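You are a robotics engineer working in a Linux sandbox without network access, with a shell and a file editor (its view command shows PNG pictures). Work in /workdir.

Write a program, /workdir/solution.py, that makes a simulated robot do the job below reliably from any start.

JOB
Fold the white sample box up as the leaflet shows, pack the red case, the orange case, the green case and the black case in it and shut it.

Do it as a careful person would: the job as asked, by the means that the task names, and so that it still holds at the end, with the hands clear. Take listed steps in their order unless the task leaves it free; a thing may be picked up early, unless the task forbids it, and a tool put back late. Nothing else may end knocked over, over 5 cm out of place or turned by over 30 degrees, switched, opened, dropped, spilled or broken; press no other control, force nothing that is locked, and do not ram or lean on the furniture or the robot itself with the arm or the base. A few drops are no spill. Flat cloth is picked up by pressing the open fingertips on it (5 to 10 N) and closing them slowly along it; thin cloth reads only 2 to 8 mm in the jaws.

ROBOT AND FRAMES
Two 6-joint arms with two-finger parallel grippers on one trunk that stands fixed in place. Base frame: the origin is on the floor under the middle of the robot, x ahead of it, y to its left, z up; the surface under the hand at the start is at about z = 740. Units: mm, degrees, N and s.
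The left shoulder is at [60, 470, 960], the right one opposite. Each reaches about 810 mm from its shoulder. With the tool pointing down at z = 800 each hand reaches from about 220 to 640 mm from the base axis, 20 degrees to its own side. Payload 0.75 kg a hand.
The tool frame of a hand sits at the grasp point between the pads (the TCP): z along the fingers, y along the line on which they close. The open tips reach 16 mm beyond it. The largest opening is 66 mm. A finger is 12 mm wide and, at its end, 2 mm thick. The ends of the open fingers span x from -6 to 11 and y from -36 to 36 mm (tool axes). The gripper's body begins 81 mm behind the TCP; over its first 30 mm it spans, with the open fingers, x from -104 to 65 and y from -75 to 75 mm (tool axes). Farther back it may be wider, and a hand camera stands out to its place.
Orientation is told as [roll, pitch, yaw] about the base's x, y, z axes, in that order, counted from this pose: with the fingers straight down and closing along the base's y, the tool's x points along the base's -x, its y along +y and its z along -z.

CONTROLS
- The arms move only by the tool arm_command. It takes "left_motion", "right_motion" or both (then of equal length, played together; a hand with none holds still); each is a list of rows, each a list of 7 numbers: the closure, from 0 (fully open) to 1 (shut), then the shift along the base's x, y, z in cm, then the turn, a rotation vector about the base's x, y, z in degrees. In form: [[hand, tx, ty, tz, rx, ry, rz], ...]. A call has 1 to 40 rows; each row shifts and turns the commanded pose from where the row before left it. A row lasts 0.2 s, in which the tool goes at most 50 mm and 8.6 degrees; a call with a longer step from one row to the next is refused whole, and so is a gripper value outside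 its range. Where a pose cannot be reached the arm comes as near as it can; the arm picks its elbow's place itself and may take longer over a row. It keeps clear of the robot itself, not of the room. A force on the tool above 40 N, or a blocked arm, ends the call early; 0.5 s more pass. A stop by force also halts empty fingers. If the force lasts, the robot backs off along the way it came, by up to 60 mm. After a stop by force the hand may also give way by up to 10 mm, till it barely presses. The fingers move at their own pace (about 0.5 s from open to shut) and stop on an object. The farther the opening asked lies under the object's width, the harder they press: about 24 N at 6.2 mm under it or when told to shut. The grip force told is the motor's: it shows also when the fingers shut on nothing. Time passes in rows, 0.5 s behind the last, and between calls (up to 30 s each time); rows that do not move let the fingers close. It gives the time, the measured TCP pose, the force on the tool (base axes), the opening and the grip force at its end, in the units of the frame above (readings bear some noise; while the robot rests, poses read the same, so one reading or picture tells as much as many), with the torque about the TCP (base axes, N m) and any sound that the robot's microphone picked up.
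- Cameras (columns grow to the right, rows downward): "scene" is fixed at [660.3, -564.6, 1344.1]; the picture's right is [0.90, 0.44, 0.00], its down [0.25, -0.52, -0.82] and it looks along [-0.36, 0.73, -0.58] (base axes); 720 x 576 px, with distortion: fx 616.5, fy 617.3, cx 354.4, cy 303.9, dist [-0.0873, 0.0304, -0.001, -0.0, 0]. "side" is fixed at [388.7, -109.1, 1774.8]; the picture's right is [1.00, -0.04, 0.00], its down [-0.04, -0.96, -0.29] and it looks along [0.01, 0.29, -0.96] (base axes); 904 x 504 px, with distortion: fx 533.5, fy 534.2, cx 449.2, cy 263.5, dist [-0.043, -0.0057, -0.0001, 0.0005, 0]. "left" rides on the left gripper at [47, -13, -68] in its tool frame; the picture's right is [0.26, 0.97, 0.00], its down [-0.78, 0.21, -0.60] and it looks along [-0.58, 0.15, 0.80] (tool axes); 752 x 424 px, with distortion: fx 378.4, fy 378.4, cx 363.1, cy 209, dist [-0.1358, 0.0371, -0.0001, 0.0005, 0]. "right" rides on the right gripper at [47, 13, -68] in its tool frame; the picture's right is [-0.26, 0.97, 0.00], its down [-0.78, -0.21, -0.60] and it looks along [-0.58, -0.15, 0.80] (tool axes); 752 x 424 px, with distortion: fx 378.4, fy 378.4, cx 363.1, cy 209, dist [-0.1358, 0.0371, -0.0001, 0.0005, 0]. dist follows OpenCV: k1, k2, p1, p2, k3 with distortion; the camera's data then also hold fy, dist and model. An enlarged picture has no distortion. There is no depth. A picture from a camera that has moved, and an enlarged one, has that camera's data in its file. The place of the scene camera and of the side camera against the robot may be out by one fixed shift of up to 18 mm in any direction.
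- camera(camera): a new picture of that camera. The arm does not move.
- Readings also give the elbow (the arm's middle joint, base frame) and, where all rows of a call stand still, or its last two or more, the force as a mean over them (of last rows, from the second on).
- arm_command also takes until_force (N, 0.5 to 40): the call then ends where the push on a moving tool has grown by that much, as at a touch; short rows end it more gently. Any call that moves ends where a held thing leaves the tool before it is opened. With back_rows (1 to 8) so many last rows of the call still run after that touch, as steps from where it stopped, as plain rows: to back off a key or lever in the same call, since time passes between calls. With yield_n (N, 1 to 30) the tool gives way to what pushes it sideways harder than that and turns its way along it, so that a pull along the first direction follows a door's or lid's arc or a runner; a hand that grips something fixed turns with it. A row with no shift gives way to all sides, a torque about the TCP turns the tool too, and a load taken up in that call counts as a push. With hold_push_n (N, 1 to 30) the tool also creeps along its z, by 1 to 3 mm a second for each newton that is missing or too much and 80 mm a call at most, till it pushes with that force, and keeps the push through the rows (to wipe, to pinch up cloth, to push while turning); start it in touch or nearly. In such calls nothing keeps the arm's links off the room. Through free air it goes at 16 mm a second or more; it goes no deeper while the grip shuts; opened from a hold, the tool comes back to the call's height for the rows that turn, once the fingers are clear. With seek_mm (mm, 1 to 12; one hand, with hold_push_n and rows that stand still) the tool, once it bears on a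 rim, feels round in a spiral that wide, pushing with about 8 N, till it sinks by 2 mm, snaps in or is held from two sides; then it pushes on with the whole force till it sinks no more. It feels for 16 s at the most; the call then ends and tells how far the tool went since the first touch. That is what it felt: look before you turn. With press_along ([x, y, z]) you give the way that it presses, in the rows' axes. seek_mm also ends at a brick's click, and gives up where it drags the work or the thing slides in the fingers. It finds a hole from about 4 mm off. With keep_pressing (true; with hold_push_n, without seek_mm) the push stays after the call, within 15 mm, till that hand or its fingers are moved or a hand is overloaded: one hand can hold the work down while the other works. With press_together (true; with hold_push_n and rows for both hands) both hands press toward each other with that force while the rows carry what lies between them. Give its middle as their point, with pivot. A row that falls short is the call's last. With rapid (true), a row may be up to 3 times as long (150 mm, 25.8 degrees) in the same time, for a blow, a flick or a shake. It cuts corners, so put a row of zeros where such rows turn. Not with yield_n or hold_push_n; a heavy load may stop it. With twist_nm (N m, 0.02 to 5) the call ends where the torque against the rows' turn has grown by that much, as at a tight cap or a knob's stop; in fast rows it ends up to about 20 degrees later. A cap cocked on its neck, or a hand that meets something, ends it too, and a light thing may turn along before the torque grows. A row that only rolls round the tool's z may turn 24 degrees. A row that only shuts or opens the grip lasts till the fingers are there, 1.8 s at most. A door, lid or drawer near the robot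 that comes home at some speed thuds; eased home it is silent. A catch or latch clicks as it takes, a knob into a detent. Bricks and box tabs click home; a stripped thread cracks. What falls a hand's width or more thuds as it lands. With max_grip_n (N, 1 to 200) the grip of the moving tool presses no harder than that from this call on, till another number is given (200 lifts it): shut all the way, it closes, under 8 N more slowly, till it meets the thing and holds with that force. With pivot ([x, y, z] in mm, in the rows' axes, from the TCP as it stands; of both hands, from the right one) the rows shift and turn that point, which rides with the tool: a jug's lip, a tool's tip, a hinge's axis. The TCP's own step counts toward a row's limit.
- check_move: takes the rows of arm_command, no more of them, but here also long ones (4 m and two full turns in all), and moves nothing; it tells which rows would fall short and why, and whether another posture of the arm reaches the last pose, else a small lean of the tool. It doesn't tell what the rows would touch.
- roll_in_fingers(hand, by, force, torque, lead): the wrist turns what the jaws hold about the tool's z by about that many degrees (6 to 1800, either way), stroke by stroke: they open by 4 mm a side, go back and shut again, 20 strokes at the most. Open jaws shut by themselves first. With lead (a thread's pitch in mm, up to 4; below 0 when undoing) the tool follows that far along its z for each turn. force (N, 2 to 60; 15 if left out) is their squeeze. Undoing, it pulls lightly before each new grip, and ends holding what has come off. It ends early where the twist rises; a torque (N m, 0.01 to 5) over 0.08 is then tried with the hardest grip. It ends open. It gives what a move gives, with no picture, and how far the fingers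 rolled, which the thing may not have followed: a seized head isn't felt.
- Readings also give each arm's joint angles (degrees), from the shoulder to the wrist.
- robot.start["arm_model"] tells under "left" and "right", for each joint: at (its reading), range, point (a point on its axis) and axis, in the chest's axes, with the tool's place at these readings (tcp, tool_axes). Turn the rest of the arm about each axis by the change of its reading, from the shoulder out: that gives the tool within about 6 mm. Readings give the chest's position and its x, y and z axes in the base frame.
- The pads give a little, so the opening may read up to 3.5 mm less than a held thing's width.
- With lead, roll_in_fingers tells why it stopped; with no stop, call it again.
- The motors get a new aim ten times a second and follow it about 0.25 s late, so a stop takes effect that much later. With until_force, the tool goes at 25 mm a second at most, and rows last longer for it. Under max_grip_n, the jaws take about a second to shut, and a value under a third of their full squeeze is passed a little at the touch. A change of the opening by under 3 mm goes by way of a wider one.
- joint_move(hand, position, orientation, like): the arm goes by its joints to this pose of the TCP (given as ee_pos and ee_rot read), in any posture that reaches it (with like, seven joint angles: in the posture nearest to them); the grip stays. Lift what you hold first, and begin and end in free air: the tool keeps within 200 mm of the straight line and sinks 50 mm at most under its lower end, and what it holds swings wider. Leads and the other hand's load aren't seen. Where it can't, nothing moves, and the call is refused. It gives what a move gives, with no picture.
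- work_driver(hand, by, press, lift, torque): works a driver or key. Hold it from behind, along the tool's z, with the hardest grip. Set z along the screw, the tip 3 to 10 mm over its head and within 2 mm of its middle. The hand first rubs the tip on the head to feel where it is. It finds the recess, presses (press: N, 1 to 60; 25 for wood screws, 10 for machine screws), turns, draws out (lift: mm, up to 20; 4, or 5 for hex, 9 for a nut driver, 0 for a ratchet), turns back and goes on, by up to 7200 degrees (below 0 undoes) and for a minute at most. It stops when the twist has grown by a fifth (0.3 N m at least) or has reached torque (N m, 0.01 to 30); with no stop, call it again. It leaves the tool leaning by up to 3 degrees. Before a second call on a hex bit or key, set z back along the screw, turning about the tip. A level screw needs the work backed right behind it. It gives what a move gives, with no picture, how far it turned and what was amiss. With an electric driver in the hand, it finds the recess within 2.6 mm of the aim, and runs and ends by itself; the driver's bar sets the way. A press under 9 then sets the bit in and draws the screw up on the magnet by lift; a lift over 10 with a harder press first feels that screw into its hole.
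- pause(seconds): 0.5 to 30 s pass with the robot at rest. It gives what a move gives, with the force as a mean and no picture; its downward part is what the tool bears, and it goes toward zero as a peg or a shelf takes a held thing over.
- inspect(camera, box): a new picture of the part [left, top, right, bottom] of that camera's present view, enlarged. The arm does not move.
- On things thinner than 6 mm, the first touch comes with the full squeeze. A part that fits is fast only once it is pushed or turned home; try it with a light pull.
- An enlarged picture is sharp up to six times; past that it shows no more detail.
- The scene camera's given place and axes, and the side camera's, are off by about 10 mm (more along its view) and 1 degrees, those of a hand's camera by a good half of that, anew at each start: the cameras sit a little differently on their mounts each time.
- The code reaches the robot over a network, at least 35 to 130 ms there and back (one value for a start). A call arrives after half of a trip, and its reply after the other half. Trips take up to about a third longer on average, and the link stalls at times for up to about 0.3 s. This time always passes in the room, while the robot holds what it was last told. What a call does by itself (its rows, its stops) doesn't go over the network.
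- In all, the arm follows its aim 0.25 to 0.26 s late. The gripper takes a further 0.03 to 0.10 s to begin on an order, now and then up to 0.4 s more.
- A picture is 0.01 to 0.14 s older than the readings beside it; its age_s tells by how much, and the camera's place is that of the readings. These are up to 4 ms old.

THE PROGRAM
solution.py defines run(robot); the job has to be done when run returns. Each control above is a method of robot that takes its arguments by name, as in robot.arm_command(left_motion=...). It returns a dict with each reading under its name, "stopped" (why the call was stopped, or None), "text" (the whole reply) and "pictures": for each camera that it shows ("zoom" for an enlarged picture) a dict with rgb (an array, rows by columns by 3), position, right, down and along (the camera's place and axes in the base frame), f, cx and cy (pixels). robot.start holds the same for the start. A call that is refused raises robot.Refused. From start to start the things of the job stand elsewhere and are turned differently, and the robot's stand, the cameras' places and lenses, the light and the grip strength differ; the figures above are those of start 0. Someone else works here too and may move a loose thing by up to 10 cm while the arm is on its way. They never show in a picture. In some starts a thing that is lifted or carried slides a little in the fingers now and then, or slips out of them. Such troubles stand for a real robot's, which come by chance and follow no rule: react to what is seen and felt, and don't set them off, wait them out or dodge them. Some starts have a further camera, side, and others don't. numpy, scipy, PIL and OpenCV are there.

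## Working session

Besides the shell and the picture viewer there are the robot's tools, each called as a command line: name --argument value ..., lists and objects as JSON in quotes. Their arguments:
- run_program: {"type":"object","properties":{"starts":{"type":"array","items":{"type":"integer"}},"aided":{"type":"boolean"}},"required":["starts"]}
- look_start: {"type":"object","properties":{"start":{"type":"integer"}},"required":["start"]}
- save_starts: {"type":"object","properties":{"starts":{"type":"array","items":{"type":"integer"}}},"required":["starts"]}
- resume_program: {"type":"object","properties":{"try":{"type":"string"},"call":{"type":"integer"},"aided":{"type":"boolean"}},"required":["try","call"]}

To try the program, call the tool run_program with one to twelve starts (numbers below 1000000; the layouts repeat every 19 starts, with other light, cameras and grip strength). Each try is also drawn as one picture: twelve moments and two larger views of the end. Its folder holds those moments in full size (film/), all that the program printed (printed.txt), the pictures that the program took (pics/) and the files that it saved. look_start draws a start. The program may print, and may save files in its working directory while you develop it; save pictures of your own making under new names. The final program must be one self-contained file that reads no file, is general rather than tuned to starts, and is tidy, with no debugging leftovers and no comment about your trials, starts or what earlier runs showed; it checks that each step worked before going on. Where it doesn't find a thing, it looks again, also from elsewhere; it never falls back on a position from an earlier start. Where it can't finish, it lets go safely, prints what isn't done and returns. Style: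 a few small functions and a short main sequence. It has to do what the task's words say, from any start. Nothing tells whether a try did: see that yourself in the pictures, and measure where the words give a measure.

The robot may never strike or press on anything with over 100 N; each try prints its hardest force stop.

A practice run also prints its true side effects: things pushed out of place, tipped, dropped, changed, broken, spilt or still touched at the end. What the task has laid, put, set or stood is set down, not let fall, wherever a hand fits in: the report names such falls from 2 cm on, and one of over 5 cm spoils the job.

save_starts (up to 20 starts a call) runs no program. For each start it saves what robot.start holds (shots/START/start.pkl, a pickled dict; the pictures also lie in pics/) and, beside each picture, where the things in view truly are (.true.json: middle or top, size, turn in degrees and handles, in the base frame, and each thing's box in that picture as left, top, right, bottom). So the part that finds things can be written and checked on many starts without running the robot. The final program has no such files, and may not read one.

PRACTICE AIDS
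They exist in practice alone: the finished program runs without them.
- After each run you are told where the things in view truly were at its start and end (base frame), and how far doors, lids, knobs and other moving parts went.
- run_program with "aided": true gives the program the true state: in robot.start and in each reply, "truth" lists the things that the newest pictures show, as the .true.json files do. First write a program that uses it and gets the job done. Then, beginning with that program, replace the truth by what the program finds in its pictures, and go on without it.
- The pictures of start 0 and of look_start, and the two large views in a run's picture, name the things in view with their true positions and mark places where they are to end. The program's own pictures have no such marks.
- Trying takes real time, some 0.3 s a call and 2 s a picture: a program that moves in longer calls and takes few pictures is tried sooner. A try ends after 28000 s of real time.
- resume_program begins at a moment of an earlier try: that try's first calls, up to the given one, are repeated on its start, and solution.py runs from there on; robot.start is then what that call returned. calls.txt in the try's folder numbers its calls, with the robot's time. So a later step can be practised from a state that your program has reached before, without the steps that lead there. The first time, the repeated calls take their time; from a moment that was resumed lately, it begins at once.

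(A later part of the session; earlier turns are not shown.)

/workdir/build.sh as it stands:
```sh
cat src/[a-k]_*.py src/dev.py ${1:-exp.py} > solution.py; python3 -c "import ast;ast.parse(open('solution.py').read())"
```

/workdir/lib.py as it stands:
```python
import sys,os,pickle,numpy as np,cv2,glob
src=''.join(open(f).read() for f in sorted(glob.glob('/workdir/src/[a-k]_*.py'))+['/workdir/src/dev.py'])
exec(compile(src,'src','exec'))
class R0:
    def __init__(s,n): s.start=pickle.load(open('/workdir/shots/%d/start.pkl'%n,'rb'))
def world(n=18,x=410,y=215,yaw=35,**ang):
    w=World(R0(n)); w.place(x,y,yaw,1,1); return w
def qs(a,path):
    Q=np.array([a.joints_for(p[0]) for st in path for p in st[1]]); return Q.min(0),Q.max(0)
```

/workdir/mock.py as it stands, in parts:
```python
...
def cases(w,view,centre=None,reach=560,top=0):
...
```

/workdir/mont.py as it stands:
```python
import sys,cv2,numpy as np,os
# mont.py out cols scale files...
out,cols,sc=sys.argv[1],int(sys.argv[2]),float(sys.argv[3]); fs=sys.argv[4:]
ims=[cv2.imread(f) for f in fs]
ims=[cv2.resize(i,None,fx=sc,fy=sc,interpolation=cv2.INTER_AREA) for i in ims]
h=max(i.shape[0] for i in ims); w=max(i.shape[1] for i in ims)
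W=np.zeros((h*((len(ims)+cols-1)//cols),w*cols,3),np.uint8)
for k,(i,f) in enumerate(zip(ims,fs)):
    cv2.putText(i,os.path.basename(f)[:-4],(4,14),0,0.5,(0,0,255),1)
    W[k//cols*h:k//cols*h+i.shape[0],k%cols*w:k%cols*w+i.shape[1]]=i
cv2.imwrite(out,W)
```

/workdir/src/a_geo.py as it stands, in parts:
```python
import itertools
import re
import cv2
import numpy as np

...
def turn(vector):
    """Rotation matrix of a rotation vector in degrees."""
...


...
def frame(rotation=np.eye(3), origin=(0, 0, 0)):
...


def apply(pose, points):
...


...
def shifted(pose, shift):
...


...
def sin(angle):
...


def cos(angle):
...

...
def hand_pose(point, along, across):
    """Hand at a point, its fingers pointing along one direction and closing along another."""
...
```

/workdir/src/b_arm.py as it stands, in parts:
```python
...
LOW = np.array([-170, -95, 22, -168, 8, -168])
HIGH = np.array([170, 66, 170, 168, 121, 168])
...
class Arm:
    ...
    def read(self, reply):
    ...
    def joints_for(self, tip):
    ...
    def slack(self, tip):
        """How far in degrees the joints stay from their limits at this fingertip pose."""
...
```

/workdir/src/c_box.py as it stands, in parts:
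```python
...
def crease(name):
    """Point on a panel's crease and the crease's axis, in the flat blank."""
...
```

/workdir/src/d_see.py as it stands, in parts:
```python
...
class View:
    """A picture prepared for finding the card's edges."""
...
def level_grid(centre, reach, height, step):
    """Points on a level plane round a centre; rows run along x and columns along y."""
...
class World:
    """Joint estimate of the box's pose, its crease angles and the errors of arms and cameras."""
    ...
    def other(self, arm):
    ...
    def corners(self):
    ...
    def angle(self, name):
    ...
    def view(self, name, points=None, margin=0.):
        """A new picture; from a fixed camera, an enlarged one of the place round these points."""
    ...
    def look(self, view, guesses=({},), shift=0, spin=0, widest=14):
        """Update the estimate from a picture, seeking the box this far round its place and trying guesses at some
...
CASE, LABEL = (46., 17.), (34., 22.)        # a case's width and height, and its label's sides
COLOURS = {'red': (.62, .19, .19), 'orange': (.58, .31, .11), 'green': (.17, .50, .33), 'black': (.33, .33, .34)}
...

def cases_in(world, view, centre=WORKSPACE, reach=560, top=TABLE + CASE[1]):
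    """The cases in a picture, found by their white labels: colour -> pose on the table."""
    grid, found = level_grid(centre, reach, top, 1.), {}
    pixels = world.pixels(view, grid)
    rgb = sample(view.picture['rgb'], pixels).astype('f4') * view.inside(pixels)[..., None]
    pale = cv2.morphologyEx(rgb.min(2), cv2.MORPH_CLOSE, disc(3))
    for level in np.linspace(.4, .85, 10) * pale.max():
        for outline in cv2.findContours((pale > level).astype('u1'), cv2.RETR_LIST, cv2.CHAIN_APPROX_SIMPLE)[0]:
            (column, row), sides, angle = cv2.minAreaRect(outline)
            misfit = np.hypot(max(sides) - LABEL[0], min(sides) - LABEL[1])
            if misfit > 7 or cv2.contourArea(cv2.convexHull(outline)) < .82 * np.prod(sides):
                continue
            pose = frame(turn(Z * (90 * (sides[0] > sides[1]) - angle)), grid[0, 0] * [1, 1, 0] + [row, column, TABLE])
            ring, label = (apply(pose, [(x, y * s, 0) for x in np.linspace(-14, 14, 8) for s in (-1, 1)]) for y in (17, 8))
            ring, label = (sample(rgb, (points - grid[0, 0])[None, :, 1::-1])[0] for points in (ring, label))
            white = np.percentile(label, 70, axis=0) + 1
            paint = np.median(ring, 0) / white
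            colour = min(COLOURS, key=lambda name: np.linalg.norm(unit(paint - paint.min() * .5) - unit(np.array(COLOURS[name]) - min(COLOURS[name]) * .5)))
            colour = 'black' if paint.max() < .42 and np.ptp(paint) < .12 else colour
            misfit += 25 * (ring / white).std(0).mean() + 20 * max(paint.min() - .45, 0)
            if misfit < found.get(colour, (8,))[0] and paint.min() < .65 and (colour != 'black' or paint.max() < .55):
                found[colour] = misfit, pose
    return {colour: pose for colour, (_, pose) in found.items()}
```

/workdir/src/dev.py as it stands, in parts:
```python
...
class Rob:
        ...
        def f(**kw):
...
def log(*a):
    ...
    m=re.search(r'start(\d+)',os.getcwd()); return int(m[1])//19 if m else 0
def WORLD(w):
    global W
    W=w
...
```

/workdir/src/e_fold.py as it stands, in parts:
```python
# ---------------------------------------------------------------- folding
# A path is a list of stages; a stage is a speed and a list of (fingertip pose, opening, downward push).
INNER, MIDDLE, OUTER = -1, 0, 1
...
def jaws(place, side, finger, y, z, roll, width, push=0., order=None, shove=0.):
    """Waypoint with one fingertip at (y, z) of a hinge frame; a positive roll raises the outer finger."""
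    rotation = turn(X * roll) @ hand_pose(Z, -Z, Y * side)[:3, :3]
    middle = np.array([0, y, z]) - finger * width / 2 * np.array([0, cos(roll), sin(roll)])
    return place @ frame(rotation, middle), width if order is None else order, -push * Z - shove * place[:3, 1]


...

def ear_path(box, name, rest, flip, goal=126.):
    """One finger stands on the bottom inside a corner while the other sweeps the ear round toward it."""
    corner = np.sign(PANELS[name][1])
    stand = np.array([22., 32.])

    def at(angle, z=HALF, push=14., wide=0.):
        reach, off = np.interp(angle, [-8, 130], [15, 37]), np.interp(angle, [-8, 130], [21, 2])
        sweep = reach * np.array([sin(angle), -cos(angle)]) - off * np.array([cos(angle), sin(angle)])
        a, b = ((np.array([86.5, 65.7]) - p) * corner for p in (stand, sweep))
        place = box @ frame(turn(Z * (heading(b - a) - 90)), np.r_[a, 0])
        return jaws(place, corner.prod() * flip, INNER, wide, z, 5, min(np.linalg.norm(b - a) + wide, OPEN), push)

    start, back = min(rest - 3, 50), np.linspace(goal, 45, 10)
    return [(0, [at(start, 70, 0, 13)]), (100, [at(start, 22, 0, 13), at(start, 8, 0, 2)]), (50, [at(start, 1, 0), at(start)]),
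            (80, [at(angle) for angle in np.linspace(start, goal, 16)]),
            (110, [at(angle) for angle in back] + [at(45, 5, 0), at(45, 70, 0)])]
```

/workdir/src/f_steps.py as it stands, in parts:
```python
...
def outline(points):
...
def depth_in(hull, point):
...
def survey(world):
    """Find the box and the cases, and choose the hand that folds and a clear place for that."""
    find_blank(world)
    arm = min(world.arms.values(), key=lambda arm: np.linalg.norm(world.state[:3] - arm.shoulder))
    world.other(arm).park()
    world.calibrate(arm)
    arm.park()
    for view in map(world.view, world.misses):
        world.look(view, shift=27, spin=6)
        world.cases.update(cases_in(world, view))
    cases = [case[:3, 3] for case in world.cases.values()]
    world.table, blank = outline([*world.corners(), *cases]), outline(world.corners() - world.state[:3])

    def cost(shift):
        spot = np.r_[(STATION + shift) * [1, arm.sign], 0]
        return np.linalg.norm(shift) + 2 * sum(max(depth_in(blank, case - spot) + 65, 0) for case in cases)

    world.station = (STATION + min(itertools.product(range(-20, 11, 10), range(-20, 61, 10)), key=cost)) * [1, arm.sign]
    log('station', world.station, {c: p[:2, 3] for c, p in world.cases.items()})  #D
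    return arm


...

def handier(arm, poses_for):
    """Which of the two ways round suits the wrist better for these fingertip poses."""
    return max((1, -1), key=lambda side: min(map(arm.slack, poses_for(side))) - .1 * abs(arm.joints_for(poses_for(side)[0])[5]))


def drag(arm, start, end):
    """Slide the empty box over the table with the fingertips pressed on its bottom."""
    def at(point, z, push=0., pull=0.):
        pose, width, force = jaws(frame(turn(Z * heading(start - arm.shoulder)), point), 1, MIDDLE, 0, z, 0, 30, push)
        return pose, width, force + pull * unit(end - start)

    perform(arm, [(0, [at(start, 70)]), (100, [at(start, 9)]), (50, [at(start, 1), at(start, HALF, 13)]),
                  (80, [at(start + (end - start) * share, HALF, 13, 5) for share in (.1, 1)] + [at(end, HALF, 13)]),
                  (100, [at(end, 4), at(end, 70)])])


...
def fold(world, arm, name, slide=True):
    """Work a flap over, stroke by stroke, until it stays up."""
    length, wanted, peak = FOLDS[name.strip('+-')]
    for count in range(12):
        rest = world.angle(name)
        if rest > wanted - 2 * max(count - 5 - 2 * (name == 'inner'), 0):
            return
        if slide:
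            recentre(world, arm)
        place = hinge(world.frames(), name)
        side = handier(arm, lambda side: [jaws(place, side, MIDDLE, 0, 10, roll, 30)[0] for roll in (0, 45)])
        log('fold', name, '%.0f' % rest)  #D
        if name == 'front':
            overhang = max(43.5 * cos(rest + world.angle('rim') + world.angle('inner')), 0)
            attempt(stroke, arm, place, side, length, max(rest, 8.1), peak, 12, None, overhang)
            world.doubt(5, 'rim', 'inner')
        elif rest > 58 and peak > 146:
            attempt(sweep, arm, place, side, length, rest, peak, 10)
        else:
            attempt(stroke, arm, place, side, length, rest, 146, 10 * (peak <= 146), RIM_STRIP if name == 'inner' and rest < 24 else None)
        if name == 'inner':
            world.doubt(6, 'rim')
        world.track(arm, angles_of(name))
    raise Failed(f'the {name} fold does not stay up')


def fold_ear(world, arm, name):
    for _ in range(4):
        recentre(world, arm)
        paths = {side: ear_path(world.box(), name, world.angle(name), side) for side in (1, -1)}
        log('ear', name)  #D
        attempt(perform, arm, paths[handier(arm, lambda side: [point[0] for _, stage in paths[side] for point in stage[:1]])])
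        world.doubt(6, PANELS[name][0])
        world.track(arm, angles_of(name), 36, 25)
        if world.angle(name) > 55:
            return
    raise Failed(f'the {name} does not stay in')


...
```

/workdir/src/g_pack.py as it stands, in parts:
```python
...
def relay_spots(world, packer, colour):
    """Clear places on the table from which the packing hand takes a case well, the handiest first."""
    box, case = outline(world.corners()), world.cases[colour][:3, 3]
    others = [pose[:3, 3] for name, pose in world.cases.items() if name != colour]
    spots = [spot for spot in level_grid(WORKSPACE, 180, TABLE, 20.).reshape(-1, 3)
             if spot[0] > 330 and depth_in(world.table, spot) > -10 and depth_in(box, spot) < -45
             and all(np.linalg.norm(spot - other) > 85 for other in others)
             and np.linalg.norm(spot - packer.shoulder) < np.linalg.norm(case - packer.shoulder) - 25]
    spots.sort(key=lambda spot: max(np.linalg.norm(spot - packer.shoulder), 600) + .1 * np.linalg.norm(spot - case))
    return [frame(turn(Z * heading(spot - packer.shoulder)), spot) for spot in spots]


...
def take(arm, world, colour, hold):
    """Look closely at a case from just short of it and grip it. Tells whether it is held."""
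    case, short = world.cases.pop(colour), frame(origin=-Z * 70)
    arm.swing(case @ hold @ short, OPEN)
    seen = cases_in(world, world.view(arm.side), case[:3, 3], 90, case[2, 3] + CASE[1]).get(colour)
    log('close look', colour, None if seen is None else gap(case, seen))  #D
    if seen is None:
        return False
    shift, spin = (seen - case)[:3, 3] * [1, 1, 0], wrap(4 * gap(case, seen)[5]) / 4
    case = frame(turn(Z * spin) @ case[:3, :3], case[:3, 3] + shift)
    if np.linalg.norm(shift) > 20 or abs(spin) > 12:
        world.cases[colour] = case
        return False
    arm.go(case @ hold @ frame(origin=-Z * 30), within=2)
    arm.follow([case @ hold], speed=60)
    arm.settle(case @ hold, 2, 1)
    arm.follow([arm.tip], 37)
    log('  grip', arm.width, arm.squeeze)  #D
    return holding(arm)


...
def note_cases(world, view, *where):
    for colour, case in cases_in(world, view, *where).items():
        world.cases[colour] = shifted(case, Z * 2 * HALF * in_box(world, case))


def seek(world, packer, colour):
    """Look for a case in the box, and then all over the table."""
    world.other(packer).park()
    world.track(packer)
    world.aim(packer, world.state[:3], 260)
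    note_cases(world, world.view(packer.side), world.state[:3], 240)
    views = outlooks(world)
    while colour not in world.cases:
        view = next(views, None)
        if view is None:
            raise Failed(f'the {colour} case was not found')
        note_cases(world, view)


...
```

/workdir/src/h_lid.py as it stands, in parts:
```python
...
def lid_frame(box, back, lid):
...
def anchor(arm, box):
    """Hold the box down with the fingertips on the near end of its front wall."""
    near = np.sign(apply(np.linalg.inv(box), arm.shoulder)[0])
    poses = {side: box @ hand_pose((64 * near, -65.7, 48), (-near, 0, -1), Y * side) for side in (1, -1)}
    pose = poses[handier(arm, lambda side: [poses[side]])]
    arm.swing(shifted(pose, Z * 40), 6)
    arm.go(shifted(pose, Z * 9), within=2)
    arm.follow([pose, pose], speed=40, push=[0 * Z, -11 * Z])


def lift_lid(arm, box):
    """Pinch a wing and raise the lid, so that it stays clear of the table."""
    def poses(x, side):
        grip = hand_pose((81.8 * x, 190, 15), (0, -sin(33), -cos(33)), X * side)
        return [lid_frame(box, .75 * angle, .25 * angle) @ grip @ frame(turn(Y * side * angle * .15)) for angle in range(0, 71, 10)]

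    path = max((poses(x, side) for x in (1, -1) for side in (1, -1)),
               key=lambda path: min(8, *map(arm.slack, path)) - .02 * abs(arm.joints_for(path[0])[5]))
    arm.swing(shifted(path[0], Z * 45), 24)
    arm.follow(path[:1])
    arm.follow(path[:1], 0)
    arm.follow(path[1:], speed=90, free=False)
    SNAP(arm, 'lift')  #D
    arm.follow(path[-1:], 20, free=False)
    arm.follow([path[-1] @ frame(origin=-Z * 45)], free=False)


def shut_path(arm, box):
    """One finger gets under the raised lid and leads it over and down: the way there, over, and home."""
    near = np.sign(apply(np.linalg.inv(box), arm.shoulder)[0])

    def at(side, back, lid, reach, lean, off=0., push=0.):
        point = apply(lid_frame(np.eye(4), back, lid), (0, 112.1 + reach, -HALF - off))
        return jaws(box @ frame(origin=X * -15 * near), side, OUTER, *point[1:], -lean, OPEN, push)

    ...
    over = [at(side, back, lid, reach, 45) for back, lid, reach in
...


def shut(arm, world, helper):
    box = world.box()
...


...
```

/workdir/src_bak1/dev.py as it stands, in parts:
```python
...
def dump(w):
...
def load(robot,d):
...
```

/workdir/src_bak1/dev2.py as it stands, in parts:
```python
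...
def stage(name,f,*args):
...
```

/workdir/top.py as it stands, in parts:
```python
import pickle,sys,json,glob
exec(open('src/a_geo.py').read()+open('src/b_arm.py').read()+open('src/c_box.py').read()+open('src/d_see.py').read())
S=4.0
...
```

```bash
cd /workdir && tail -22 /tmp/mock0/log.txt | cut -c1-200; cat > t5.py <<'E'
from lib import *
w=World(R0(0)); L,R=w.arms['left'],w.arms['right']
for (x,y,yaw) in ((490,40,20),(470,60,20),(470,60,35),(460,80,30)):
    box=frame(turn(Z*yaw),(x,y,741.5)); print(x,y,yaw)
    for st in shut_path(L,box): print('  ',np.array([L.slack(p[0]) for p in st]),L.joints_for(st[0][0]),L.joints_for(st[-1][0]))
    for X_ in (1,-1):
      for side in (1,-1):
        grip = hand_pose((81.8 * X_, 190, 15), (0, -sin(33), -cos(33)), X * side)
        P=[lid_frame(box, .75 * angle, .25 * angle) @ grip @ frame(turn(Y * side * angle * .15)) for angle in range(0, 71, 10)]
        print('  lift',X_,side,np.array([L.slack(p) for p in P]),(np.linalg.inv(box)@P[-1])[:3,2],L.joints_for(P[-1]))
E
python3 t5.py
```

```text
[407 703s] fold flap 0
[411 710s]   land [ -3.  -17.7  -8.2] in 25.5 [-1.  0.  0.]
[412 710s]   held -13.9 inside 28.4 w 64.4 sq 10
[413 714s]   part 29 [ -6.1 -21.7 -10.7] w 61.7/62.3 sq 10
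[414 716s]   part 50 [ -5.8 -23.8 -11. ] w 57.2/58.5 sq 10
[415 719s]   part 71 [ -5.4 -25.4 -11.9] w 51.3/53.0 sq 10
[418 721s] fold flap 25
[422 726s]   land [ -5.6 -22.4  -7.8] in 28.2 [-1.  0.  0.]
[423 727s]   held -21.6 inside 31.2 w 66.0 sq 10
[424 729s]   part 52 [ -6.5 -28.4  -7.6] w 61.7/58.5 sq 10
[425 731s]   part 77 [ -5.5 -29.9  -7.6] w 54.3/50.8 sq 10
[426 734s]   part 144 [ -4.1 -31.   -7.5] w 20.7/18.7 sq 10
[429 738s] fold flap 37
[433 743s]   land [ -5.7 -25.9  -7.8] in 31.7 [-1.  0.  0.]
[434 744s]   held -25.8 inside 34.7 w 66.0 sq 10
[435 750s]   part 144 [ -3.1 -34.6  -5.6] w 22.8/20.8 sq 10
[438 754s] fold flap 67
[442 765s]   sweep [ -2.6 -38.7  -7.2] 17.24827376744497 10.0 d -40
[447 780s] fold flap 86
[451 790s]   sweep [ -2.2 -39.8  -6.8] 17.24827376744497 10.0 d -40
[464 820s] anchor tip [-62.4 -54.5  40.8] err [ 1.6 11.2 -7.2] f [ 0. -0.  1.] w 9.000000000000002 10.0
[467 826s] ERR   File "solution.py", line 258, in follow     self.run(path, grips, pushes, free and not np.any(pushes), **options)     ~~~~~~~~^^^^^^^^^^^^^^^^^^^^^^^^^^^^^^^^^^^^^^^^^^^^^^^^^^^^^^^^^
490 40 20
   [31.  29.7 27. ] [-10.4  14.4 127.4 -75.6  39.   32. ] [-15.9  27.3 123.1 -91.2  35.   45.8]
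   [26.4 25.9 25.6 25.5 25.3 24.8 24.1] [-17.7  22.2 121.4 -82.6  34.4  33.6] [-37.5  41.   75.2 -45.6  32.1 -24.9]
   [21.  16.2 12.2  9.   8.5] [-38.8  45.   68.2 -34.3  36.2 -36.3] [-41.4  57.5  48.  -18.4  49.1 -52.4]
  lift 1 1 [ 24.2  29.9  30.   24.9  15.9 -10.  -10.  -11.5] [-0.   0.7 -0.7] [-40.7  75.2  12.   29.3 132.5  41.5]
  lift 1 -1 [ 24.1  29.5  30.5  25.7  17.   -9.6 -10.  -11.7] [-0.   0.7 -0.7] [ -40.6   74.9   12.    29.5  132.7 -138.1]
  lift -1 1 [ 10.6  12.5  28.9  39.9  32.6  22.6   5.9 -17.1] [-0.   0.7 -0.7] [-53.8  74.9  12.   17.9 138.1  24.6]
  lift -1 -1 [ 11.   12.   21.8  12.    7.7   6.1   6.9 -17.4] [-0.   0.7 -0.7] [ -53.8   74.5   12.    18.1  138.4 -155.1]
470 60 20
   [32.4 31.  28.3] [ -7.3  11.5 132.3 -76.   40.4  35.9] [-13.4  25.  128.6 -93.2  36.3  51.1]
   [27.4 26.5 25.5 24.6 23.6 22.5 21.5] [-15.4  19.3 127.  -84.8  35.4  38.6] [-37.1  36.   84.6 -51.4  29.5 -17.9]
   [24.5 22.1 18.7 16.1 15.7] [-38.5  39.6  78.4 -38.8  32.5 -30.7] [-41.2  50.3  62.3 -20.9  42.5 -48.9]
  lift 1 1 [ 23.5  27.5  34.2  29.9  22.5  10.5 -10.  -11.5] [-0.   0.7 -0.7] [-40.6  75.1  12.   29.5 132.5  41.8]
  lift 1 -1 [ 23.4  27.1  34.7  29.7  23.4  12.  -10.  -11.8] [-0.   0.7 -0.7] [ -40.4   74.7   12.    29.7  132.8 -137.8]
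  lift -1 1 [ 11.8  10.3  26.1  44.1  37.3  28.2  13.6 -12.2] [-0.   0.7 -0.7] [-54.3  69.4  22.7  15.9 133.2  21.8]
  lift -1 -1 [ 12.4   9.8  22.8  11.9   7.2   5.2   5.2 -10.1] [-0.   0.7 -0.7] [ -54.2   66.5   27.8   15.5  131.1 -158.8]
470 60 35
   [16.6 20.6 22.2] [ -21.8    0.9  148.8 -111.7   24.6   48.5] [ -26.5   19.3  142.7 -137.9   30.2   73. ]
   [15.4  9.6  7.3  8.1  9.   9.1  8.6] [ -28.    12.3  140.3 -126.1   23.4   58.4] [-40.3  33.2  89.7 -39.   16.6 -41.6]
   [14.4 20.9 20.7 17.9 17.5] [-41.   37.2  83.1 -24.2  22.4 -56.6] [-42.3  48.5  65.9 -10.6  36.7 -70.4]
  lift 1 1 [ 10.   14.3  31.2  36.7  28.8  17.7 -10.  -16.9] [ 0.   0.7 -0.7] [-38.7  75.   12.   18.  137.9  24.7]
  lift 1 -1 [ 10.2  13.7  20.8  11.8   7.9   6.7  -2.9 -17.3] [ 0.   0.7 -0.7] [ -38.6   74.6   12.    18.2  138.3 -155. ]
  lift -1 1 [ -5.4   3.7  25.3  42.5  34.8  24.5   6.5 -19.6] [ 0.   0.7 -0.7] [-53.3  74.9  12.    2.  140.6   2.7]
  lift -1 -1 [ -2.5  -1.8  -8.1  -9.4  -9.9 -10.1 -10.  -20. ] [ 0.   0.7 -0.7] [ -53.3   74.5   12.     2.   141.  -177.2]
460 80 30
   [22.9 22.3 25.4] [-11.1   2.1 147.1 -94.   32.3  43.7] [ -17.6   19.5  142.2 -119.9   33.4   67.3]
   [20.9 17.  14.7 13.9 13.2 12.4 11.5] [ -19.6   12.4  140.2 -108.4   28.9   51.9] [-38.   30.8  94.3 -52.6  19.5 -23.1]
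   [15.3 20.3 23.7 21.5 21.1] [-39.   34.4  88.2 -35.7  23.3 -40.2] [-41.   44.9  73.  -16.6  34.6 -59.6]
  lift 1 1 [ 15.   17.7  31.9  37.6  30.4  20.4   4.3 -15.2] [ 0.   0.7 -0.7] [-38.5  74.9  12.   23.  136.2  31.9]
  lift 1 -1 [ 15.2  17.2  31.   19.6  14.3  12.3   5.5 -15.5] [ 0.   0.7 -0.7] [ -38.4   74.5   12.    23.3  136.5 -147.7]
  lift -1 1 [ 5.4  2.9 23.1 42.6 39.3 30.  14.1 -9.7] [ 0.   0.7 -0.7] [-53.3  65.1  31.3   6.5 130.7   8.8]
  lift -1 -1 [10.   2.2  3.8 -1.6 -3.8 -4.7 -4.7 -8.4] [ 0.   0.7 -0.7] [ -53.2   63.    34.7    6.4  129.4 -171.3]
```

```bash
cd /workdir && python3 - <<'E'
p='src/h_lid.py'; s=open(p).read()
a=s.index("        grip = hand_pose((81.8 * x, 190, 15)"); b=s.index("    path = max((poses(x, side)")
s=s[:a]+'''        return [box @ hand_pose(apply(lid_frame(np.eye(4), .75 * angle, .25 * angle), (81.8 * x, 190, 15)),
                                (0, sin(.85 * angle - 33), -cos(.85 * angle - 33)), X * side) for angle in range(0, 61, 10)]

'''+s[b:]
open(p,'w').write(s)
E
sh build.sh; (for n in 0 15 8 13; do echo "== $n"; python3 mock.py $n; done > /tmp/a.txt 2>&1 &  for n in 17 1 16 12; do echo "== $n"; python3 mock.py $n; done > /tmp/b.txt 2>&1; wait); cat /tmp/a.txt /tmp/b.txt | cut -c1-220
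```

```text
== 0
[206 411s] carry red left [426.  -49.2] tilt 15 [395.8 205.9]
[224 429s] carry orange left [612.6  80.3] tilt 50 [510. 140.]
[241 448s] carry orange left [510. 140.] tilt 0 [451.6 244.7]
[259 466s] carry green right [ 484.5 -156.5] tilt 5 [430.   0.]
[287 503s] carry green left [430.   0.] tilt 5 [363.8 251.9]
[305 530s] carry black left [345.   24.2] tilt 0 [419.7 290.7]
[484 868s] END
== 15
[69 127s] FAIL the left arm cannot reach that far
[80 141s] FAIL the left arm cannot reach that far
[89 150s] FAIL the left arm cannot reach that far
[97 157s] FAIL the left arm cannot reach that far
[205 356s] carry red right [ 224.4 -345.1] tilt 0 [350. -80.]
[234 398s] carry red left [350. -80.] tilt 15 [441.6 237. ]
[254 424s] carry orange right [ 358.7 -301.1] tilt 0 [430. -20.]
[272 444s] carry orange left [430. -20.] tilt 10 [384.2 273.5]
[293 470s] carry green right [ 455. -424.] tilt 0 [430. -20.]
[308 488s] carry green left [430. -20.] tilt 10 [411.5 189.7]
[329 514s] carry black right [ 344.5 -429.3] tilt 0 [430. -20.]
[343 533s] carry black left [430. -20.] tilt 10 [354.1 226.3]
[526 886s] END
== 8
[199 403s] carry red left [454.7 -37. ] tilt 20 [400.1 258.6]
[217 421s] carry orange right [ 556.6 -108.9] tilt 25 [350. 120.]
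[244 456s] carry orange left [350. 120.] tilt 0 [407.6 326.2]
[266 480s] carry green left [371.9  37.2] tilt 0 [344.5 264.7]
[287 499s] carry black left [522.8 112.9] tilt 0 [351.9 332.3]
[468 841s] END
== 13
[209 396s] carry red right [ 292.4 -227.7] tilt 0 [350.   0.]
[236 430s] carry red left [350.   0.] tilt 0 [364.8 212.8]
[256 456s] carry orange right [ 432.7 -368. ] tilt 0 [350.   0.]
[271 474s] carry orange left [350.   0.] tilt 0 [432.7 209.3]
[290 499s] carry green right [ 514.2 -235.9] tilt 5 [390.  20.]
[305 517s] carry green left [390.  20.] tilt 0 [367.7 268.7]
[327 542s] carry black right [ 421.7 -257.3] tilt 0 [350.   0.]
[344 561s] carry black left [350.   0.] tilt 0 [435.6 265.2]
[526 912s] END
== 17
[206 391s] carry red right [ 583.8 -192.7] tilt 5 [ 350. -100.]
[234 428s] carry red left [ 350. -100.] tilt 20 [437.  254.1]
[256 454s] carry orange right [ 445.2 -230.1] tilt 0 [ 350. -100.]
[274 476s] carry orange left [ 350. -100.] tilt 20 [369.6 263.5]
[296 502s] carry green right [ 329.6 -225.2] tilt 0 [ 350. -100.]
[313 522s] carry green left [ 350. -100.] tilt 20 [429.2 198.6]
[335 547s] carry black right [ 531.8 -307.9] tilt 0 [ 350. -100.]
[350 565s] carry black left [ 350. -100.] tilt 20 [361.9 208. ]
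[532 917s] END
== 1
[208 396s] carry red right [ 347.7 -317.6] tilt 0 [350.   0.]
[234 436s] carry red left [350.   0.] tilt 0 [362.  218.1]
[254 462s] carry orange right [ 485.2 -344.1] tilt 0 [350.   0.]
[268 480s] carry orange left [350.   0.] tilt 0 [428.6 204.8]
[287 505s] carry green right [ 559.7 -246.9] tilt 5 [390.  20.]
[300 521s] carry green left [390.  20.] tilt 0 [372.9 273. ]
[322 547s] carry black right [ 293.7 -387.1] tilt 0 [350.   0.]
[337 566s] carry black left [350.   0.] tilt 0 [439.6 259.7]
[521 918s] END
== 16
[203 391s] carry red left [620.   73.7] tilt 35 [510. 140.]
[217 407s] carry red left [510. 140.] tilt 0 [416.7 196.9]
[234 424s] carry orange right [ 512.2 -126.5] tilt 0 [410. -40.]
[262 466s] carry orange left [410. -40.] tilt 10 [430.4 263.5]
[284 490s] carry green right [597.4 -50.3] tilt 35 [470.  80.]
[299 508s] carry green left [470.  80.] tilt 0 [361.8 208.2]
[321 533s] carry black left [374.6  41.9] tilt 0 [375.5 274.8]
[506 877s] END
== 12
[201 403s] ERR   File "solution.py", line 1297, in pack_case     arm, hold, target = plan_carry(world, packer, colour, slot)                         ~~~~~~~~~~^^^^^^^^^^^^^^^^^^^^^^^^^^^^^   File "solution.py", line 1223
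```

```bash
cd /workdir && grep -n -B4 FAIL /tmp/mock15/log.txt | cut -c1-120 | head -12; grep station /tmp/mock12/log.txt /tmp/mock15/log.txt; cat > t5.py <<'E'
from lib import *
w=World(R0(0)); L=w.arms['left']
for st in ((400,235),(380,275),(380,215),(410,295),(370,205),(430,265)):
  out=[]
  for h in range(0,360,30):
    # flap pointing to heading h, crease 86 from the centre
    place=frame(turn(Z*(h-90)),(st[0]+86*cos(h),st[1]+86*sin(h),741.5))
    side=handier(L, lambda side: [jaws(place, side, MIDDLE, 0, 10, roll, 30)[0] for roll in (0, 45)])
    Q=np.array([L.joints_for(jaws(place,side,INNER,-22,1.5,r,40)[0]) for r in range(0,49,4)])
    m=np.minimum(Q-LOW,HIGH-Q).min(0); out.append('%d:%.0f(q%d)'%(h,m.min(),m.argmin()+1))
  print(st,' '.join(out))
E
python3 t5.py
```

```text
23-[66 121s]   land [ -2.9  -6.6 -12.5] in 18.2 [-1.  1. -2.]
24-[67 122s]   held -10.0 inside 21.1 w 64.4 sq 10
25-[68 125s]   part 24 [ -2.1 -19.1 -20.6] w 62.3/62.9 sq 10
26-[69 127s]   part 41 [ -4.4 -21.  -22. ] w 59.3/60.6 sq 10
27:[69 127s] FAIL the left arm cannot reach that far
--
29-[77 136s]   land [ -2.8 -11.2 -15.5] in 21.6 [-1.  1. -2.]
30-[78 136s]   held -12.6 inside 24.6 w 66.0 sq 10
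31-[79 139s]   part 47 [ -1.6 -20.5 -19.2] w 62.9/59.6 sq 10
32-[80 141s]   part 67 [ -3.9 -21.6 -20.2] w 58.1/54.5 sq 10
33:[80 141s] FAIL the left arm cannot reach that far
34-[84 143s] fold side- 37
/tmp/mock12/log.txt:[16 36s] station [380. 275.] {'orange': array([379.6, -23.1]), 'black': array([438.7,  55.1]), 'red': array([388.6, -12.3]), 'green': array([547.5, 109.2])}
/tmp/mock15/log.txt:[14 18s] station [400. 235.] {'green': array([ 455., -424.]), 'black': array([ 344.5, -429.3]), 'red': array([ 224.4, -345.1]), 'orange': array([ 358.7, -301.1])}
(400, 235) 0:13(q5) 30:28(q2) 60:23(q2) 90:19(q2) 120:16(q2) 150:15(q2) 180:16(q2) 210:20(q2) 240:25(q2) 270:25(q5) 300:8(q5) 330:-4(q5)
(380, 275) 0:9(q5) 30:24(q5) 60:28(q2) 90:24(q2) 120:21(q2) 150:20(q5) 180:21(q2) 210:24(q2) 240:28(q2) 270:22(q5) 300:8(q5) 330:-9(q4)
(380, 215) 0:15(q5) 30:28(q2) 60:23(q2) 90:19(q2) 120:16(q2) 150:15(q2) 180:17(q2) 210:21(q2) 240:26(q2) 270:22(q5) 300:5(q5) 330:-2(q5)
(410, 295) 0:8(q5) 30:23(q5) 60:27(q2) 90:23(q2) 120:19(q2) 150:18(q2) 180:19(q2) 210:22(q2) 240:26(q2) 270:26(q5) 300:11(q5) 330:-6(q5)
(370, 205) 0:16(q5) 30:28(q2) 60:23(q2) 90:19(q2) 120:16(q2) 150:16(q2) 180:18(q2) 210:22(q2) 240:26(q2) 270:21(q5) 300:4(q5) 330:-1(q5)
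(430, 265) 0:10(q5) 30:25(q2) 60:23(q2) 90:18(q2) 120:15(q2) 150:13(q2) 180:14(q2) 210:18(q2) 240:23(q2) 270:26(q2) 300:12(q5) 330:-9(q4)
```

```bash
cd /workdir && python3 - <<'E'
p='src/d_see.py'; s=open(p).read()
a=s.index("            colour = min(COLOURS"); 
s=s[:a]+'''            misfit += 25 * (ring / white).std(0).mean() + 20 * max(paint.min() - .45, 0)
            if misfit < 8 and paint.min() < .65:
                found.append((misfit, pose, paint))
    found.sort(key=lambda case: case[0])
    found = [case for k, case in enumerate(found) if all(np.linalg.norm((case[1] - other[1])[:3, 3]) > 30 for other in found[:k])]
    PAINTS(found)  #D
    unlike = np.array([[np.linalg.norm(tint(paint) - tint(np.array(usual))) for *_, paint in found] for usual in COLOURS.values()])
    return {list(COLOURS)[i]: found[k][1] for i, k in zip(*linear_sum_assignment(unlike ** 2)) if unlike[i, k] < .35}


'''
s=s.replace("grid, found = level_grid(centre, reach, top, 1.), {}","grid, found = level_grid(centre, reach, top, 1.), []")
s=s.replace("def cases_in(",'''def tint(paint):
    return (paint - paint.mean()) / (np.linalg.norm(paint - paint.mean()) + .1)


def cases_in(''')
open(p,'w').write(s)
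p='src/dev.py'; s=open(p).read()
s=s.replace("def WORLD(w):","def PAINTS(f):\n    global LASTP\n    LASTP=f\ndef WORLD(w):")
open(p,'w').write(s)
E
sed -i 's/^import numpy as np/import numpy as np\nfrom scipy.optimize import linear_sum_assignment/' src/a_geo.py
cat > t3.py <<'E'
from lib import *
import time,json,lib
np.set_printoptions(precision=2)
P=[]
for n in range(19):
    r=R0(n); th=json.load(open('shots/%d/pics/000_scene.true.json'%n))['things']+json.load(open('shots/%d/pics/000_side.true.json'%n))['things']
    b=[t for t in th if t['name']=='white sample box'][0]; w=World(r); w.place(*b['centre'][:2],b['yaw'])
    for cam in ('scene','side'):
        v=View(cam,r.start['pictures'][cam]); w.look(v,shift=27,spin=6); F=cases_in(w,v)
        for m,pose,paint in lib.LASTP: P.append((n,cam,*([c for c in F if F[c] is pose] or ['-']),round(m,1),paint,tint(paint)))
pickle.dump(P,open('/tmp/paints.pkl','wb'))
for c in list(COLOURS)+['-']:
    Q=[p for p in P if p[2]==c]; T=np.array([p[5] for p in Q]); print(c,len(Q))
    if c!='-': print(' mean',np.mean([p[4] for p in Q],0),T.mean(0),T.std(0)); Q=sorted(Q,key=lambda p:-np.linalg.norm(p[5]-T.mean(0)))[:3]
    for q in Q: print('   ',*q)
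E
python3 t3.py
```

```text
red 37
 mean [0.67 0.28 0.23] [ 0.63 -0.26 -0.37] [0.02 0.01 0.02]
    12 side red 3.1 [0.72 0.44 0.43] [ 0.57 -0.26 -0.31]
    5 scene red 3.1 [0.72 0.44 0.42] [ 0.57 -0.26 -0.32]
    13 side red 4.5 [0.87 0.58 0.53] [ 0.58 -0.23 -0.35]
orange 35
 mean [0.93 0.57 0.25] [ 0.6  -0.03 -0.57] [0.01 0.02 0.02]
    12 side orange 3.5 [0.93 0.64 0.44] [ 0.58 -0.07 -0.51]
    16 scene orange 3.2 [0.97 0.67 0.45] [ 0.58 -0.06 -0.52]
    13 scene orange 3.4 [0.87 0.54 0.19] [ 0.58  0.01 -0.59]
green 37
 mean [0.34 0.62 0.45] [-0.43  0.5  -0.07] [0.03 0.02 0.04]
    16 scene green 4.1 [0.51 0.69 0.56] [-0.33  0.46 -0.13]
    8 side green 2.8 [0.41 0.64 0.48] [-0.37  0.49 -0.12]
    1 side green 2.8 [0.33 0.66 0.43] [-0.42  0.55 -0.13]
black 31
 mean [0.24 0.22 0.22] [ 0.1  -0.04 -0.06] [0.06 0.03 0.07]
    17 side black 7.0 [0.15 0.14 0.16] [ 0.   -0.08  0.08]
    12 side black 2.9 [0.33 0.33 0.33] [-0.03 -0.02  0.05]
    6 scene black 2.6 [0.21 0.17 0.15] [ 0.23 -0.06 -0.17]
- 15
    0 side - 4.3 [0.56 0.53 0.5 ] [ 0.23 -0.01 -0.21]
    1 side - 4.7 [0.62 0.56 0.51] [ 0.31 -0.01 -0.3 ]
    2 side - 6.7 [0.63 0.57 0.55] [ 0.3  -0.11 -0.2 ]
    3 side - 7.0 [0.64 0.58 0.51] [ 0.34  0.   -0.34]
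    4 side - 4.5 [0.55 0.52 0.5 ] [ 0.18 -0.01 -0.17]
    7 side - 5.9 [0.64 0.57 0.55] [ 0.31 -0.09 -0.22]
    8 scene - 2.7 [0.22 0.18 0.16] [ 0.23 -0.05 -0.18]
    8 scene - 5.4 [0.67 0.6  0.52] [ 0.36  0.02 -0.38]
    8 side - 2.9 [0.27 0.22 0.22] [ 0.24 -0.09 -0.15]
    9 side - 2.5 [0.25 0.2  0.18] [ 0.26 -0.09 -0.17]
    9 side - 4.7 [0.65 0.57 0.55] [ 0.34 -0.1  -0.24]
    10 side - 7.2 [0.63 0.56 0.52] [ 0.33 -0.04 -0.29]
    13 side - 3.4 [0.42 0.37 0.35] [ 0.27 -0.06 -0.21]
    15 side - 6.1 [0.63 0.57 0.56] [ 0.27 -0.08 -0.19]
    17 side - 2.5 [0.18 0.16 0.16] [ 0.1  -0.03 -0.07]
```

```bash
cd /workdir && python3 - <<'E'
import re
p='src/d_see.py'; s=open(p).read()
s=re.sub(r"COLOURS = .*","COLOURS = {'red': (.67, .28, .23), 'orange': (.93, .57, .25), 'green': (.34, .62, .45), 'black': (.25, .22, .21)}",s)
s=s.replace("    return (paint - paint.mean()) / (np.linalg.norm(paint - paint.mean()) + .1)\n",'''    """Hue and brightness of a paint, given as a share of the label's white."""
    return np.r_[(paint - paint.mean()) / (np.linalg.norm(paint - paint.mean()) + .1), paint.max()]
''')
s=s.replace("linear_sum_assignment(unlike ** 2)) if unlike[i, k] < .35}","linear_sum_assignment(np.minimum(unlike, .3))) if unlike[i, k] < .3}")
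open(p,'w').write(s)
p='src/e_fold.py'; s=open(p).read()
s=s.replace('''    rotation = turn(X * roll) @ hand_pose(Z, -Z, Y * side)[:3, :3]
    middle = np.array([0, y, z]) - finger * width / 2 * np.array([0, cos(roll), sin(roll)])
''','''    way, pitch = stance
    rotation = turn(X * roll) @ hand_pose(Z, -Z, Y * way)[:3, :3] @ turn(Y * -pitch)
    middle = np.array([0, y, z]) + turn(X * roll) @ [0, -finger * width / 2, 5 * sin(pitch)]
''')
s=re.sub(r"\bside\b","stance",s).replace("corner.prod() * flip","stance").replace("rest, flip, goal","rest, stance, goal")
s=s.replace("# A path is a list","# A stance is the way round (1 or -1) that a hand stands on a crease, and its lean along the crease.\n# A path is a list")
open(p,'w').write(s)
p='src/f_steps.py'; s=open(p).read()
a=s.index("def handier"); b=s.index("def drag")
s=s[:a]+'''def handiest(arm, poses_for, pitches=(0,)):
    """The stance that suits the wrist best for the fingertip poses of a move."""
    def merit(stance):
        poses = poses_for(stance)
        return min(5, *map(arm.slack, poses)) - .1 * stance[1] - .01 * abs(arm.joints_for(poses[0])[5])

    return max(itertools.product((1, -1), pitches), key=merit)


'''+s[b:]
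s=s.replace("point), 1, MIDDLE","point), (1, 0), MIDDLE")
s=s.replace("side = handier(arm, lambda side: [jaws(place, side, MIDDLE, 0, 10, roll, 30)[0] for roll in (0, 45)])","stance = handiest(arm, lambda stance: [jaws(place, stance, INNER, -22, 0, roll, 40)[0] for roll in range(0, 51, 5)],\n                          (0, 5, 10, 15))")
s=s.replace("place, side, ","place, stance, ").replace("log('fold', name, '%.0f' % rest)","log('fold', name, '%.0f' % rest, stance)")
s=s.replace("""        paths = {side: ear_path(world.box(), name, world.angle(name), side) for side in (1, -1)}
""","""        path_for = functools.partial(ear_path, world.box(), name, world.angle(name))
""").replace("paths[handier(arm, lambda side: [point[0] for _, stage in paths[side] for point in stage[:1]])])","path_for(handiest(arm, lambda stance: [stage[0][0] for _, stage in path_for(stance)])))")
s=s.replace("side = handier(arm, lambda side: [jaws(","stance = handiest(arm, lambda stance: [jaws(")
open(p,'w').write(s)
p='src/h_lid.py'; s=open(p).read()
s=s.replace("""    poses = {side: box @ hand_pose((64 * near, -65.7, 48), (-near, 0, -1), Y * side) for side in (1, -1)}
    pose = poses[handier(arm, lambda side: [poses[side]])]
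""","""    pose = box @ hand_pose((64 * near, -65.7, 48), (-near, 0, -1), Y * -near)
""")
a=s.index("def shut_path"); b=s.index("def shut(")
s=s[:a]+re.sub(r"\bside\b","stance",s[a:b]).replace("handier","handiest")+s[b:]
open(p,'w').write(s)
p='src/g_pack.py'; s=open(p).read()
s=s.replace("""    seen = cases_in(world, world.view(arm.side), case[:3, 3], 90, case[2, 3] + CASE[1]).get(colour)
""","""    found = cases_in(world, world.view(arm.side), case[:3, 3], 90, case[2, 3] + CASE[1])
    seen = next((pose for pose in found.values() if np.linalg.norm((pose - case)[:2, 3]) < 30), found.get(colour))
""")
s=s.replace("""        world.cases[colour] = shifted(case, Z * 2""","""        world.cases = {name: pose for name, pose in world.cases.items() if np.linalg.norm((pose - case)[:2, 3]) > 35}
        world.cases[colour] = shifted(case, Z * 2""")
open(p,'w').write(s)
p='src/f_steps.py'; s=open(p).read()
s=s.replace("world.cases.update(cases_in(world, view))","note_cases(world, view)")
open(p,'w').write(s)
E
sed -i 's/^import itertools/import functools\nimport itertools/' src/a_geo.py; python3 t3.py | tail -14; python3 - <<'E'
from lib import *
print(jaws(np.eye(4),(1,15),INNER,0,0,0,0)[0].round(2)*100)
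w=World(R0(0)); box=frame(turn(Z*20),(490,40,741.5)); near=-1
pose = box @ hand_pose((64 * near, -65.7, 48), (-near, 0, -1), Y * -near); print(w.arms['right'].joints_for(pose))
E
sh build.sh; (for n in 15 12 2; do echo "== $n"; G='ERR|FAIL|END|tilt [345]' python3 mock.py $n; done > /tmp/a.txt 2>&1 &  for n in 3 4 5; do echo "== $n"; G='ERR|FAIL|END|tilt [345]' python3 mock.py $n; done > /tmp/b.txt 2>&1; wait); cat /tmp/a.txt /tmp/b.txt | cut -c1-220
```

```text
- 13
    0 side - 4.3 [0.56 0.53 0.5 ] [ 0.23 -0.01 -0.21  0.56]
    1 side - 4.7 [0.62 0.56 0.51] [ 0.31 -0.01 -0.3   0.62]
    2 side - 6.7 [0.63 0.57 0.55] [ 0.3  -0.11 -0.2   0.63]
    3 side - 7.0 [0.64 0.58 0.51] [ 0.34  0.   -0.34  0.64]
    4 side - 4.5 [0.55 0.52 0.5 ] [ 0.18 -0.01 -0.17  0.55]
    5 scene - 3.0 [0.46 0.45 0.46] [ 0.02 -0.05  0.03  0.46]
    7 side - 5.9 [0.64 0.57 0.55] [ 0.31 -0.09 -0.22  0.64]
    8 scene - 5.4 [0.67 0.6  0.52] [ 0.36  0.02 -0.38  0.67]
    8 side - 5.2 [0.59 0.54 0.54] [ 0.21 -0.12 -0.09  0.59]
    9 side - 4.7 [0.65 0.57 0.55] [ 0.34 -0.1  -0.24  0.65]
    10 side - 7.2 [0.63 0.56 0.52] [ 0.33 -0.04 -0.29  0.63]
    15 side - 6.1 [0.63 0.57 0.56] [ 0.27 -0.08 -0.19  0.63]
    17 side - 7.0 [0.15 0.14 0.16] [ 0.   -0.08  0.08  0.16]
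[[-97.   0.  26.   0.]
 [  0. 100.   0.   0.]
 [-26.   0. -97. 129.]
 [  0.   0.   0. 100.]]
[ 56.3  39.2  95.2 -75.7  25.6 101.7]
== 15
[69 127s] FAIL the left arm cannot reach that far
[80 141s] FAIL the left arm cannot reach that far
[89 149s] FAIL the left arm cannot reach that far
[97 157s] FAIL the left arm cannot reach that far
[523 874s] END
== 12
[461 837s] END
== 2
[134 286s] FAIL the left arm cannot reach that far
[144 298s] FAIL the left arm cannot reach that far
[160 322s] FAIL the left arm cannot reach that far
[171 340s] FAIL the left arm cannot reach that far
[181 352s] FAIL the left arm cannot reach that far
[199 370s] carry red left [615.  103.9] tilt 30 [510. 140.]
[248 421s] carry green right [427.8 -96.6] tilt 5 [390.  20.]
[298 479s] carry black right [584.4 -30.7] tilt 45 [470. 100.]
[497 835s] END
== 3
[133 285s] FAIL the left arm cannot reach that far
[144 298s] FAIL the left arm cannot reach that far
[153 307s] FAIL the left arm cannot reach that far
[160 313s] FAIL the left arm cannot reach that far
[171 332s] FAIL the left arm cannot reach that far
[171 332s] ERR   File "solution.py", line 260, in follow     self.run(path, grips, pushes, free and not np.any(pushes), **options)     ~~~~~~~~^^^^^^^^^^^^^^^^^^^^^^^^^^^^^^^^^^^^^^^^^^^^^^^^^^^^^^^^^^^^^   File "solutio
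== 4
[251 451s] carry orange right [541.2 -16.5] tilt 30 [450.  80.]
[284 490s] carry green right [504.5 -90.1] tilt 5 [390.  20.]
[322 532s] carry black left [621.2  82.1] tilt 35 [470. 100.]
[516 878s] END
== 5
[135 293s] FAIL the left arm cannot reach that far
[136 294s] ERR   File "solution.py", line 260, in follow     self.run(path, grips, pushes, free and not np.any(pushes), **options)     ~~~~~~~~^^^^^^^^^^^^^^^^^^^^^^^^^^^^^^^^^^^^^^^^^^^^^^^^^^^^^^^^^^^^^   File "solutio
```

```bash
cd /workdir && cat > t5.py <<'E'
from lib import *
import json
w=World(R0(0))
for n in range(19):
    th=json.load(open('shots/%d/pics/000_scene.true.json'%n))['things']+json.load(open('shots/%d/pics/000_side.true.json'%n))['things']
    b=[t for t in th if t['name']=='white sample box'][0]; l=[t for t in th if t['name']=='box leaflet'][0]
    P=apply(frame(turn(Z*l['yaw']),l['centre']),[(a*l['size'][0]/2,c*l['size'][1]/2,0) for a,c in((1,1),(1,-1),(-1,-1),(-1,1))]); H=outline(P)
    def clear(x,y,yaw): w.place(x,y,yaw); return -max(depth_in(H,p) for p in w.corners())
    C=list({tuple(t['centre']):t for t in th if t['name']=='case'})
    def cc(x,y,yaw): w.place(x,y,yaw); B=outline(w.corners()); return -max(depth_in(B,p) for p in C)
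    print(n,b['centre'][:2],b['yaw'],'L',P[1:3,:2].round().ravel(),'init %.0f/%.0f'%(clear(*b['centre'][:2],b['yaw']),cc(*b['centre'][:2],b['yaw'])),' '.join('%d:%.0f/%.0f'%(y,clear(390,215,y),cc(390,215,y)) for y in ((10,25,40,85) if b['yaw']<100 else (150,180,200))))
E
python3 t5.py
```

```text
0 [357.0, 299.0] 34.0 L [625. 267. 338. 574.] init 24/92 10:-11/12 25:28/15 40:74/23 85:39/54Traceback (most recent call last):
  File "/workdir/t5.py", line 6, in <module>
    b=[t for t in th if t['name']=='white sample box'][0]; l=[t for t in th if t['name']=='box leaflet'][0]
                                                             ~~~~~~~~~~~~~~~~~~~~~~~~~~~~~~~~~~~~~~~~~~~^^^
IndexError: list index out of range
```

```bash
cd /workdir && sed -i "s/l=\[t for t in th if t\['name'\]=='box leaflet'\]\[0\]/l=([t for f in glob.glob('shots\/%d\/pics\/*.true.json'%n) for t in json.load(open(f))['things'] if t['name']=='box leaflet']+[dict(yaw=0,centre=(2000,0,0),size=(9,9))])[0]/" t5.py && python3 t5.py; python3 mont.py v/m.png 3 0.75 shots/2/pics/000_scene.png shots/8/pics/000_scene.png shots/10/pics/000_scene.png shots/12/pics/000_scene.png shots/15/pics/000_scene.png shots/1/pics/000_scene.png
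```

```text
0 [357.0, 299.0] 34.0 L [625. 267. 338. 574.] init 24/92 10:-11/12 25:28/15 40:74/23 85:39/54
1 [389.0, 82.0] -12.0 L [2004.   -4. 1996.   -4.] init 1469/206 10:1469/330 25:1456/337 40:1448/321 85:1459/341
2 [395.0, 187.0] 58.0 L [498. 353. 234. 679.] init 84/57 10:-38/35 25:5/45 40:43/56 85:21/72
3 [343.0, 183.0] 60.0 L [2004.   -4. 1996.   -4.] init 1484/51 10:1469/63 25:1456/55 40:1448/46 85:1459/53
4 [361.0, 115.0] 35.0 L [2004.   -4. 1996.   -4.] init 1471/59 10:1469/106 25:1456/99 40:1448/100 85:1459/95
5 [326.0, 283.0] 58.0 L [2004.   -4. 1996.   -4.] init 1515/75 10:1469/-5 25:1456/3 40:1448/-1 85:1459/9
6 [390.0, 14.0] -5.0 L [2004.   -4. 1996.   -4.] init 1472/71 10:1469/256 25:1456/254 40:1448/263 85:1459/301
7 [393.0, 132.0] 61.0 L [2004.   -4. 1996.   -4.] init 1429/47 10:1469/83 25:1456/75 40:1448/78 85:1459/71
8 [315.0, 221.0] 84.0 L [2004.   -4. 1996.   -4.] init 1535/67 10:1469/11 25:1456/8 40:1448/21 85:1459/11
9 [348.0, 253.0] 37.0 L [593. 365. 276. 641.] init 86/61 10:18/20 25:51/25 40:97/18 85:81/24
10 [362.0, 224.0] 41.0 L [687. 206. 411. 523.] init 104/105 10:5/92 25:46/83 40:88/82 85:50/82
11 [317.0, 136.0] 26.0 L [2004.   -4. 1996.   -4.] init 1522/56 10:1469/101 25:1456/96 40:1448/83 85:1459/119
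12 [378.0, 245.0] 84.0 L [626. 343. 304. 613.] init 70/40 10:19/-5 25:51/-2 40:97/-9 85:84/11
13 [433.0, 68.0] -3.0 L [2004.   -4. 1996.   -4.] init 1435/142 10:1469/276 25:1456/280 40:1448/288 85:1459/318
14 [424.0, 57.0] -22.0 L [2004.   -4. 1996.   -4.] init 1397/137 10:1469/260 25:1456/263 40:1448/271 85:1459/305
15 [459.0, 81.0] 148.0 L [2004.   -4. 1996.   -4.] init 1378/87 150:1464/228 180:1483/214 200:1421/214
16 [431.0, 242.0] 79.0 L [2004.   -4. 1996.   -4.] init 1422/60 10:1469/-9 25:1456/-16 40:1448/-8 85:1459/28
17 [448.0, 89.0] 171.0 L [2004.   -4. 1996.   -4.] init 1415/52 150:1464/183 180:1483/177 200:1421/178
18 [404.0, 214.0] 31.0 L [2004.   -4. 1996.   -4.] init 1438/66 10:1469/92 25:1456/85 40:1448/80 85:1459/79
```

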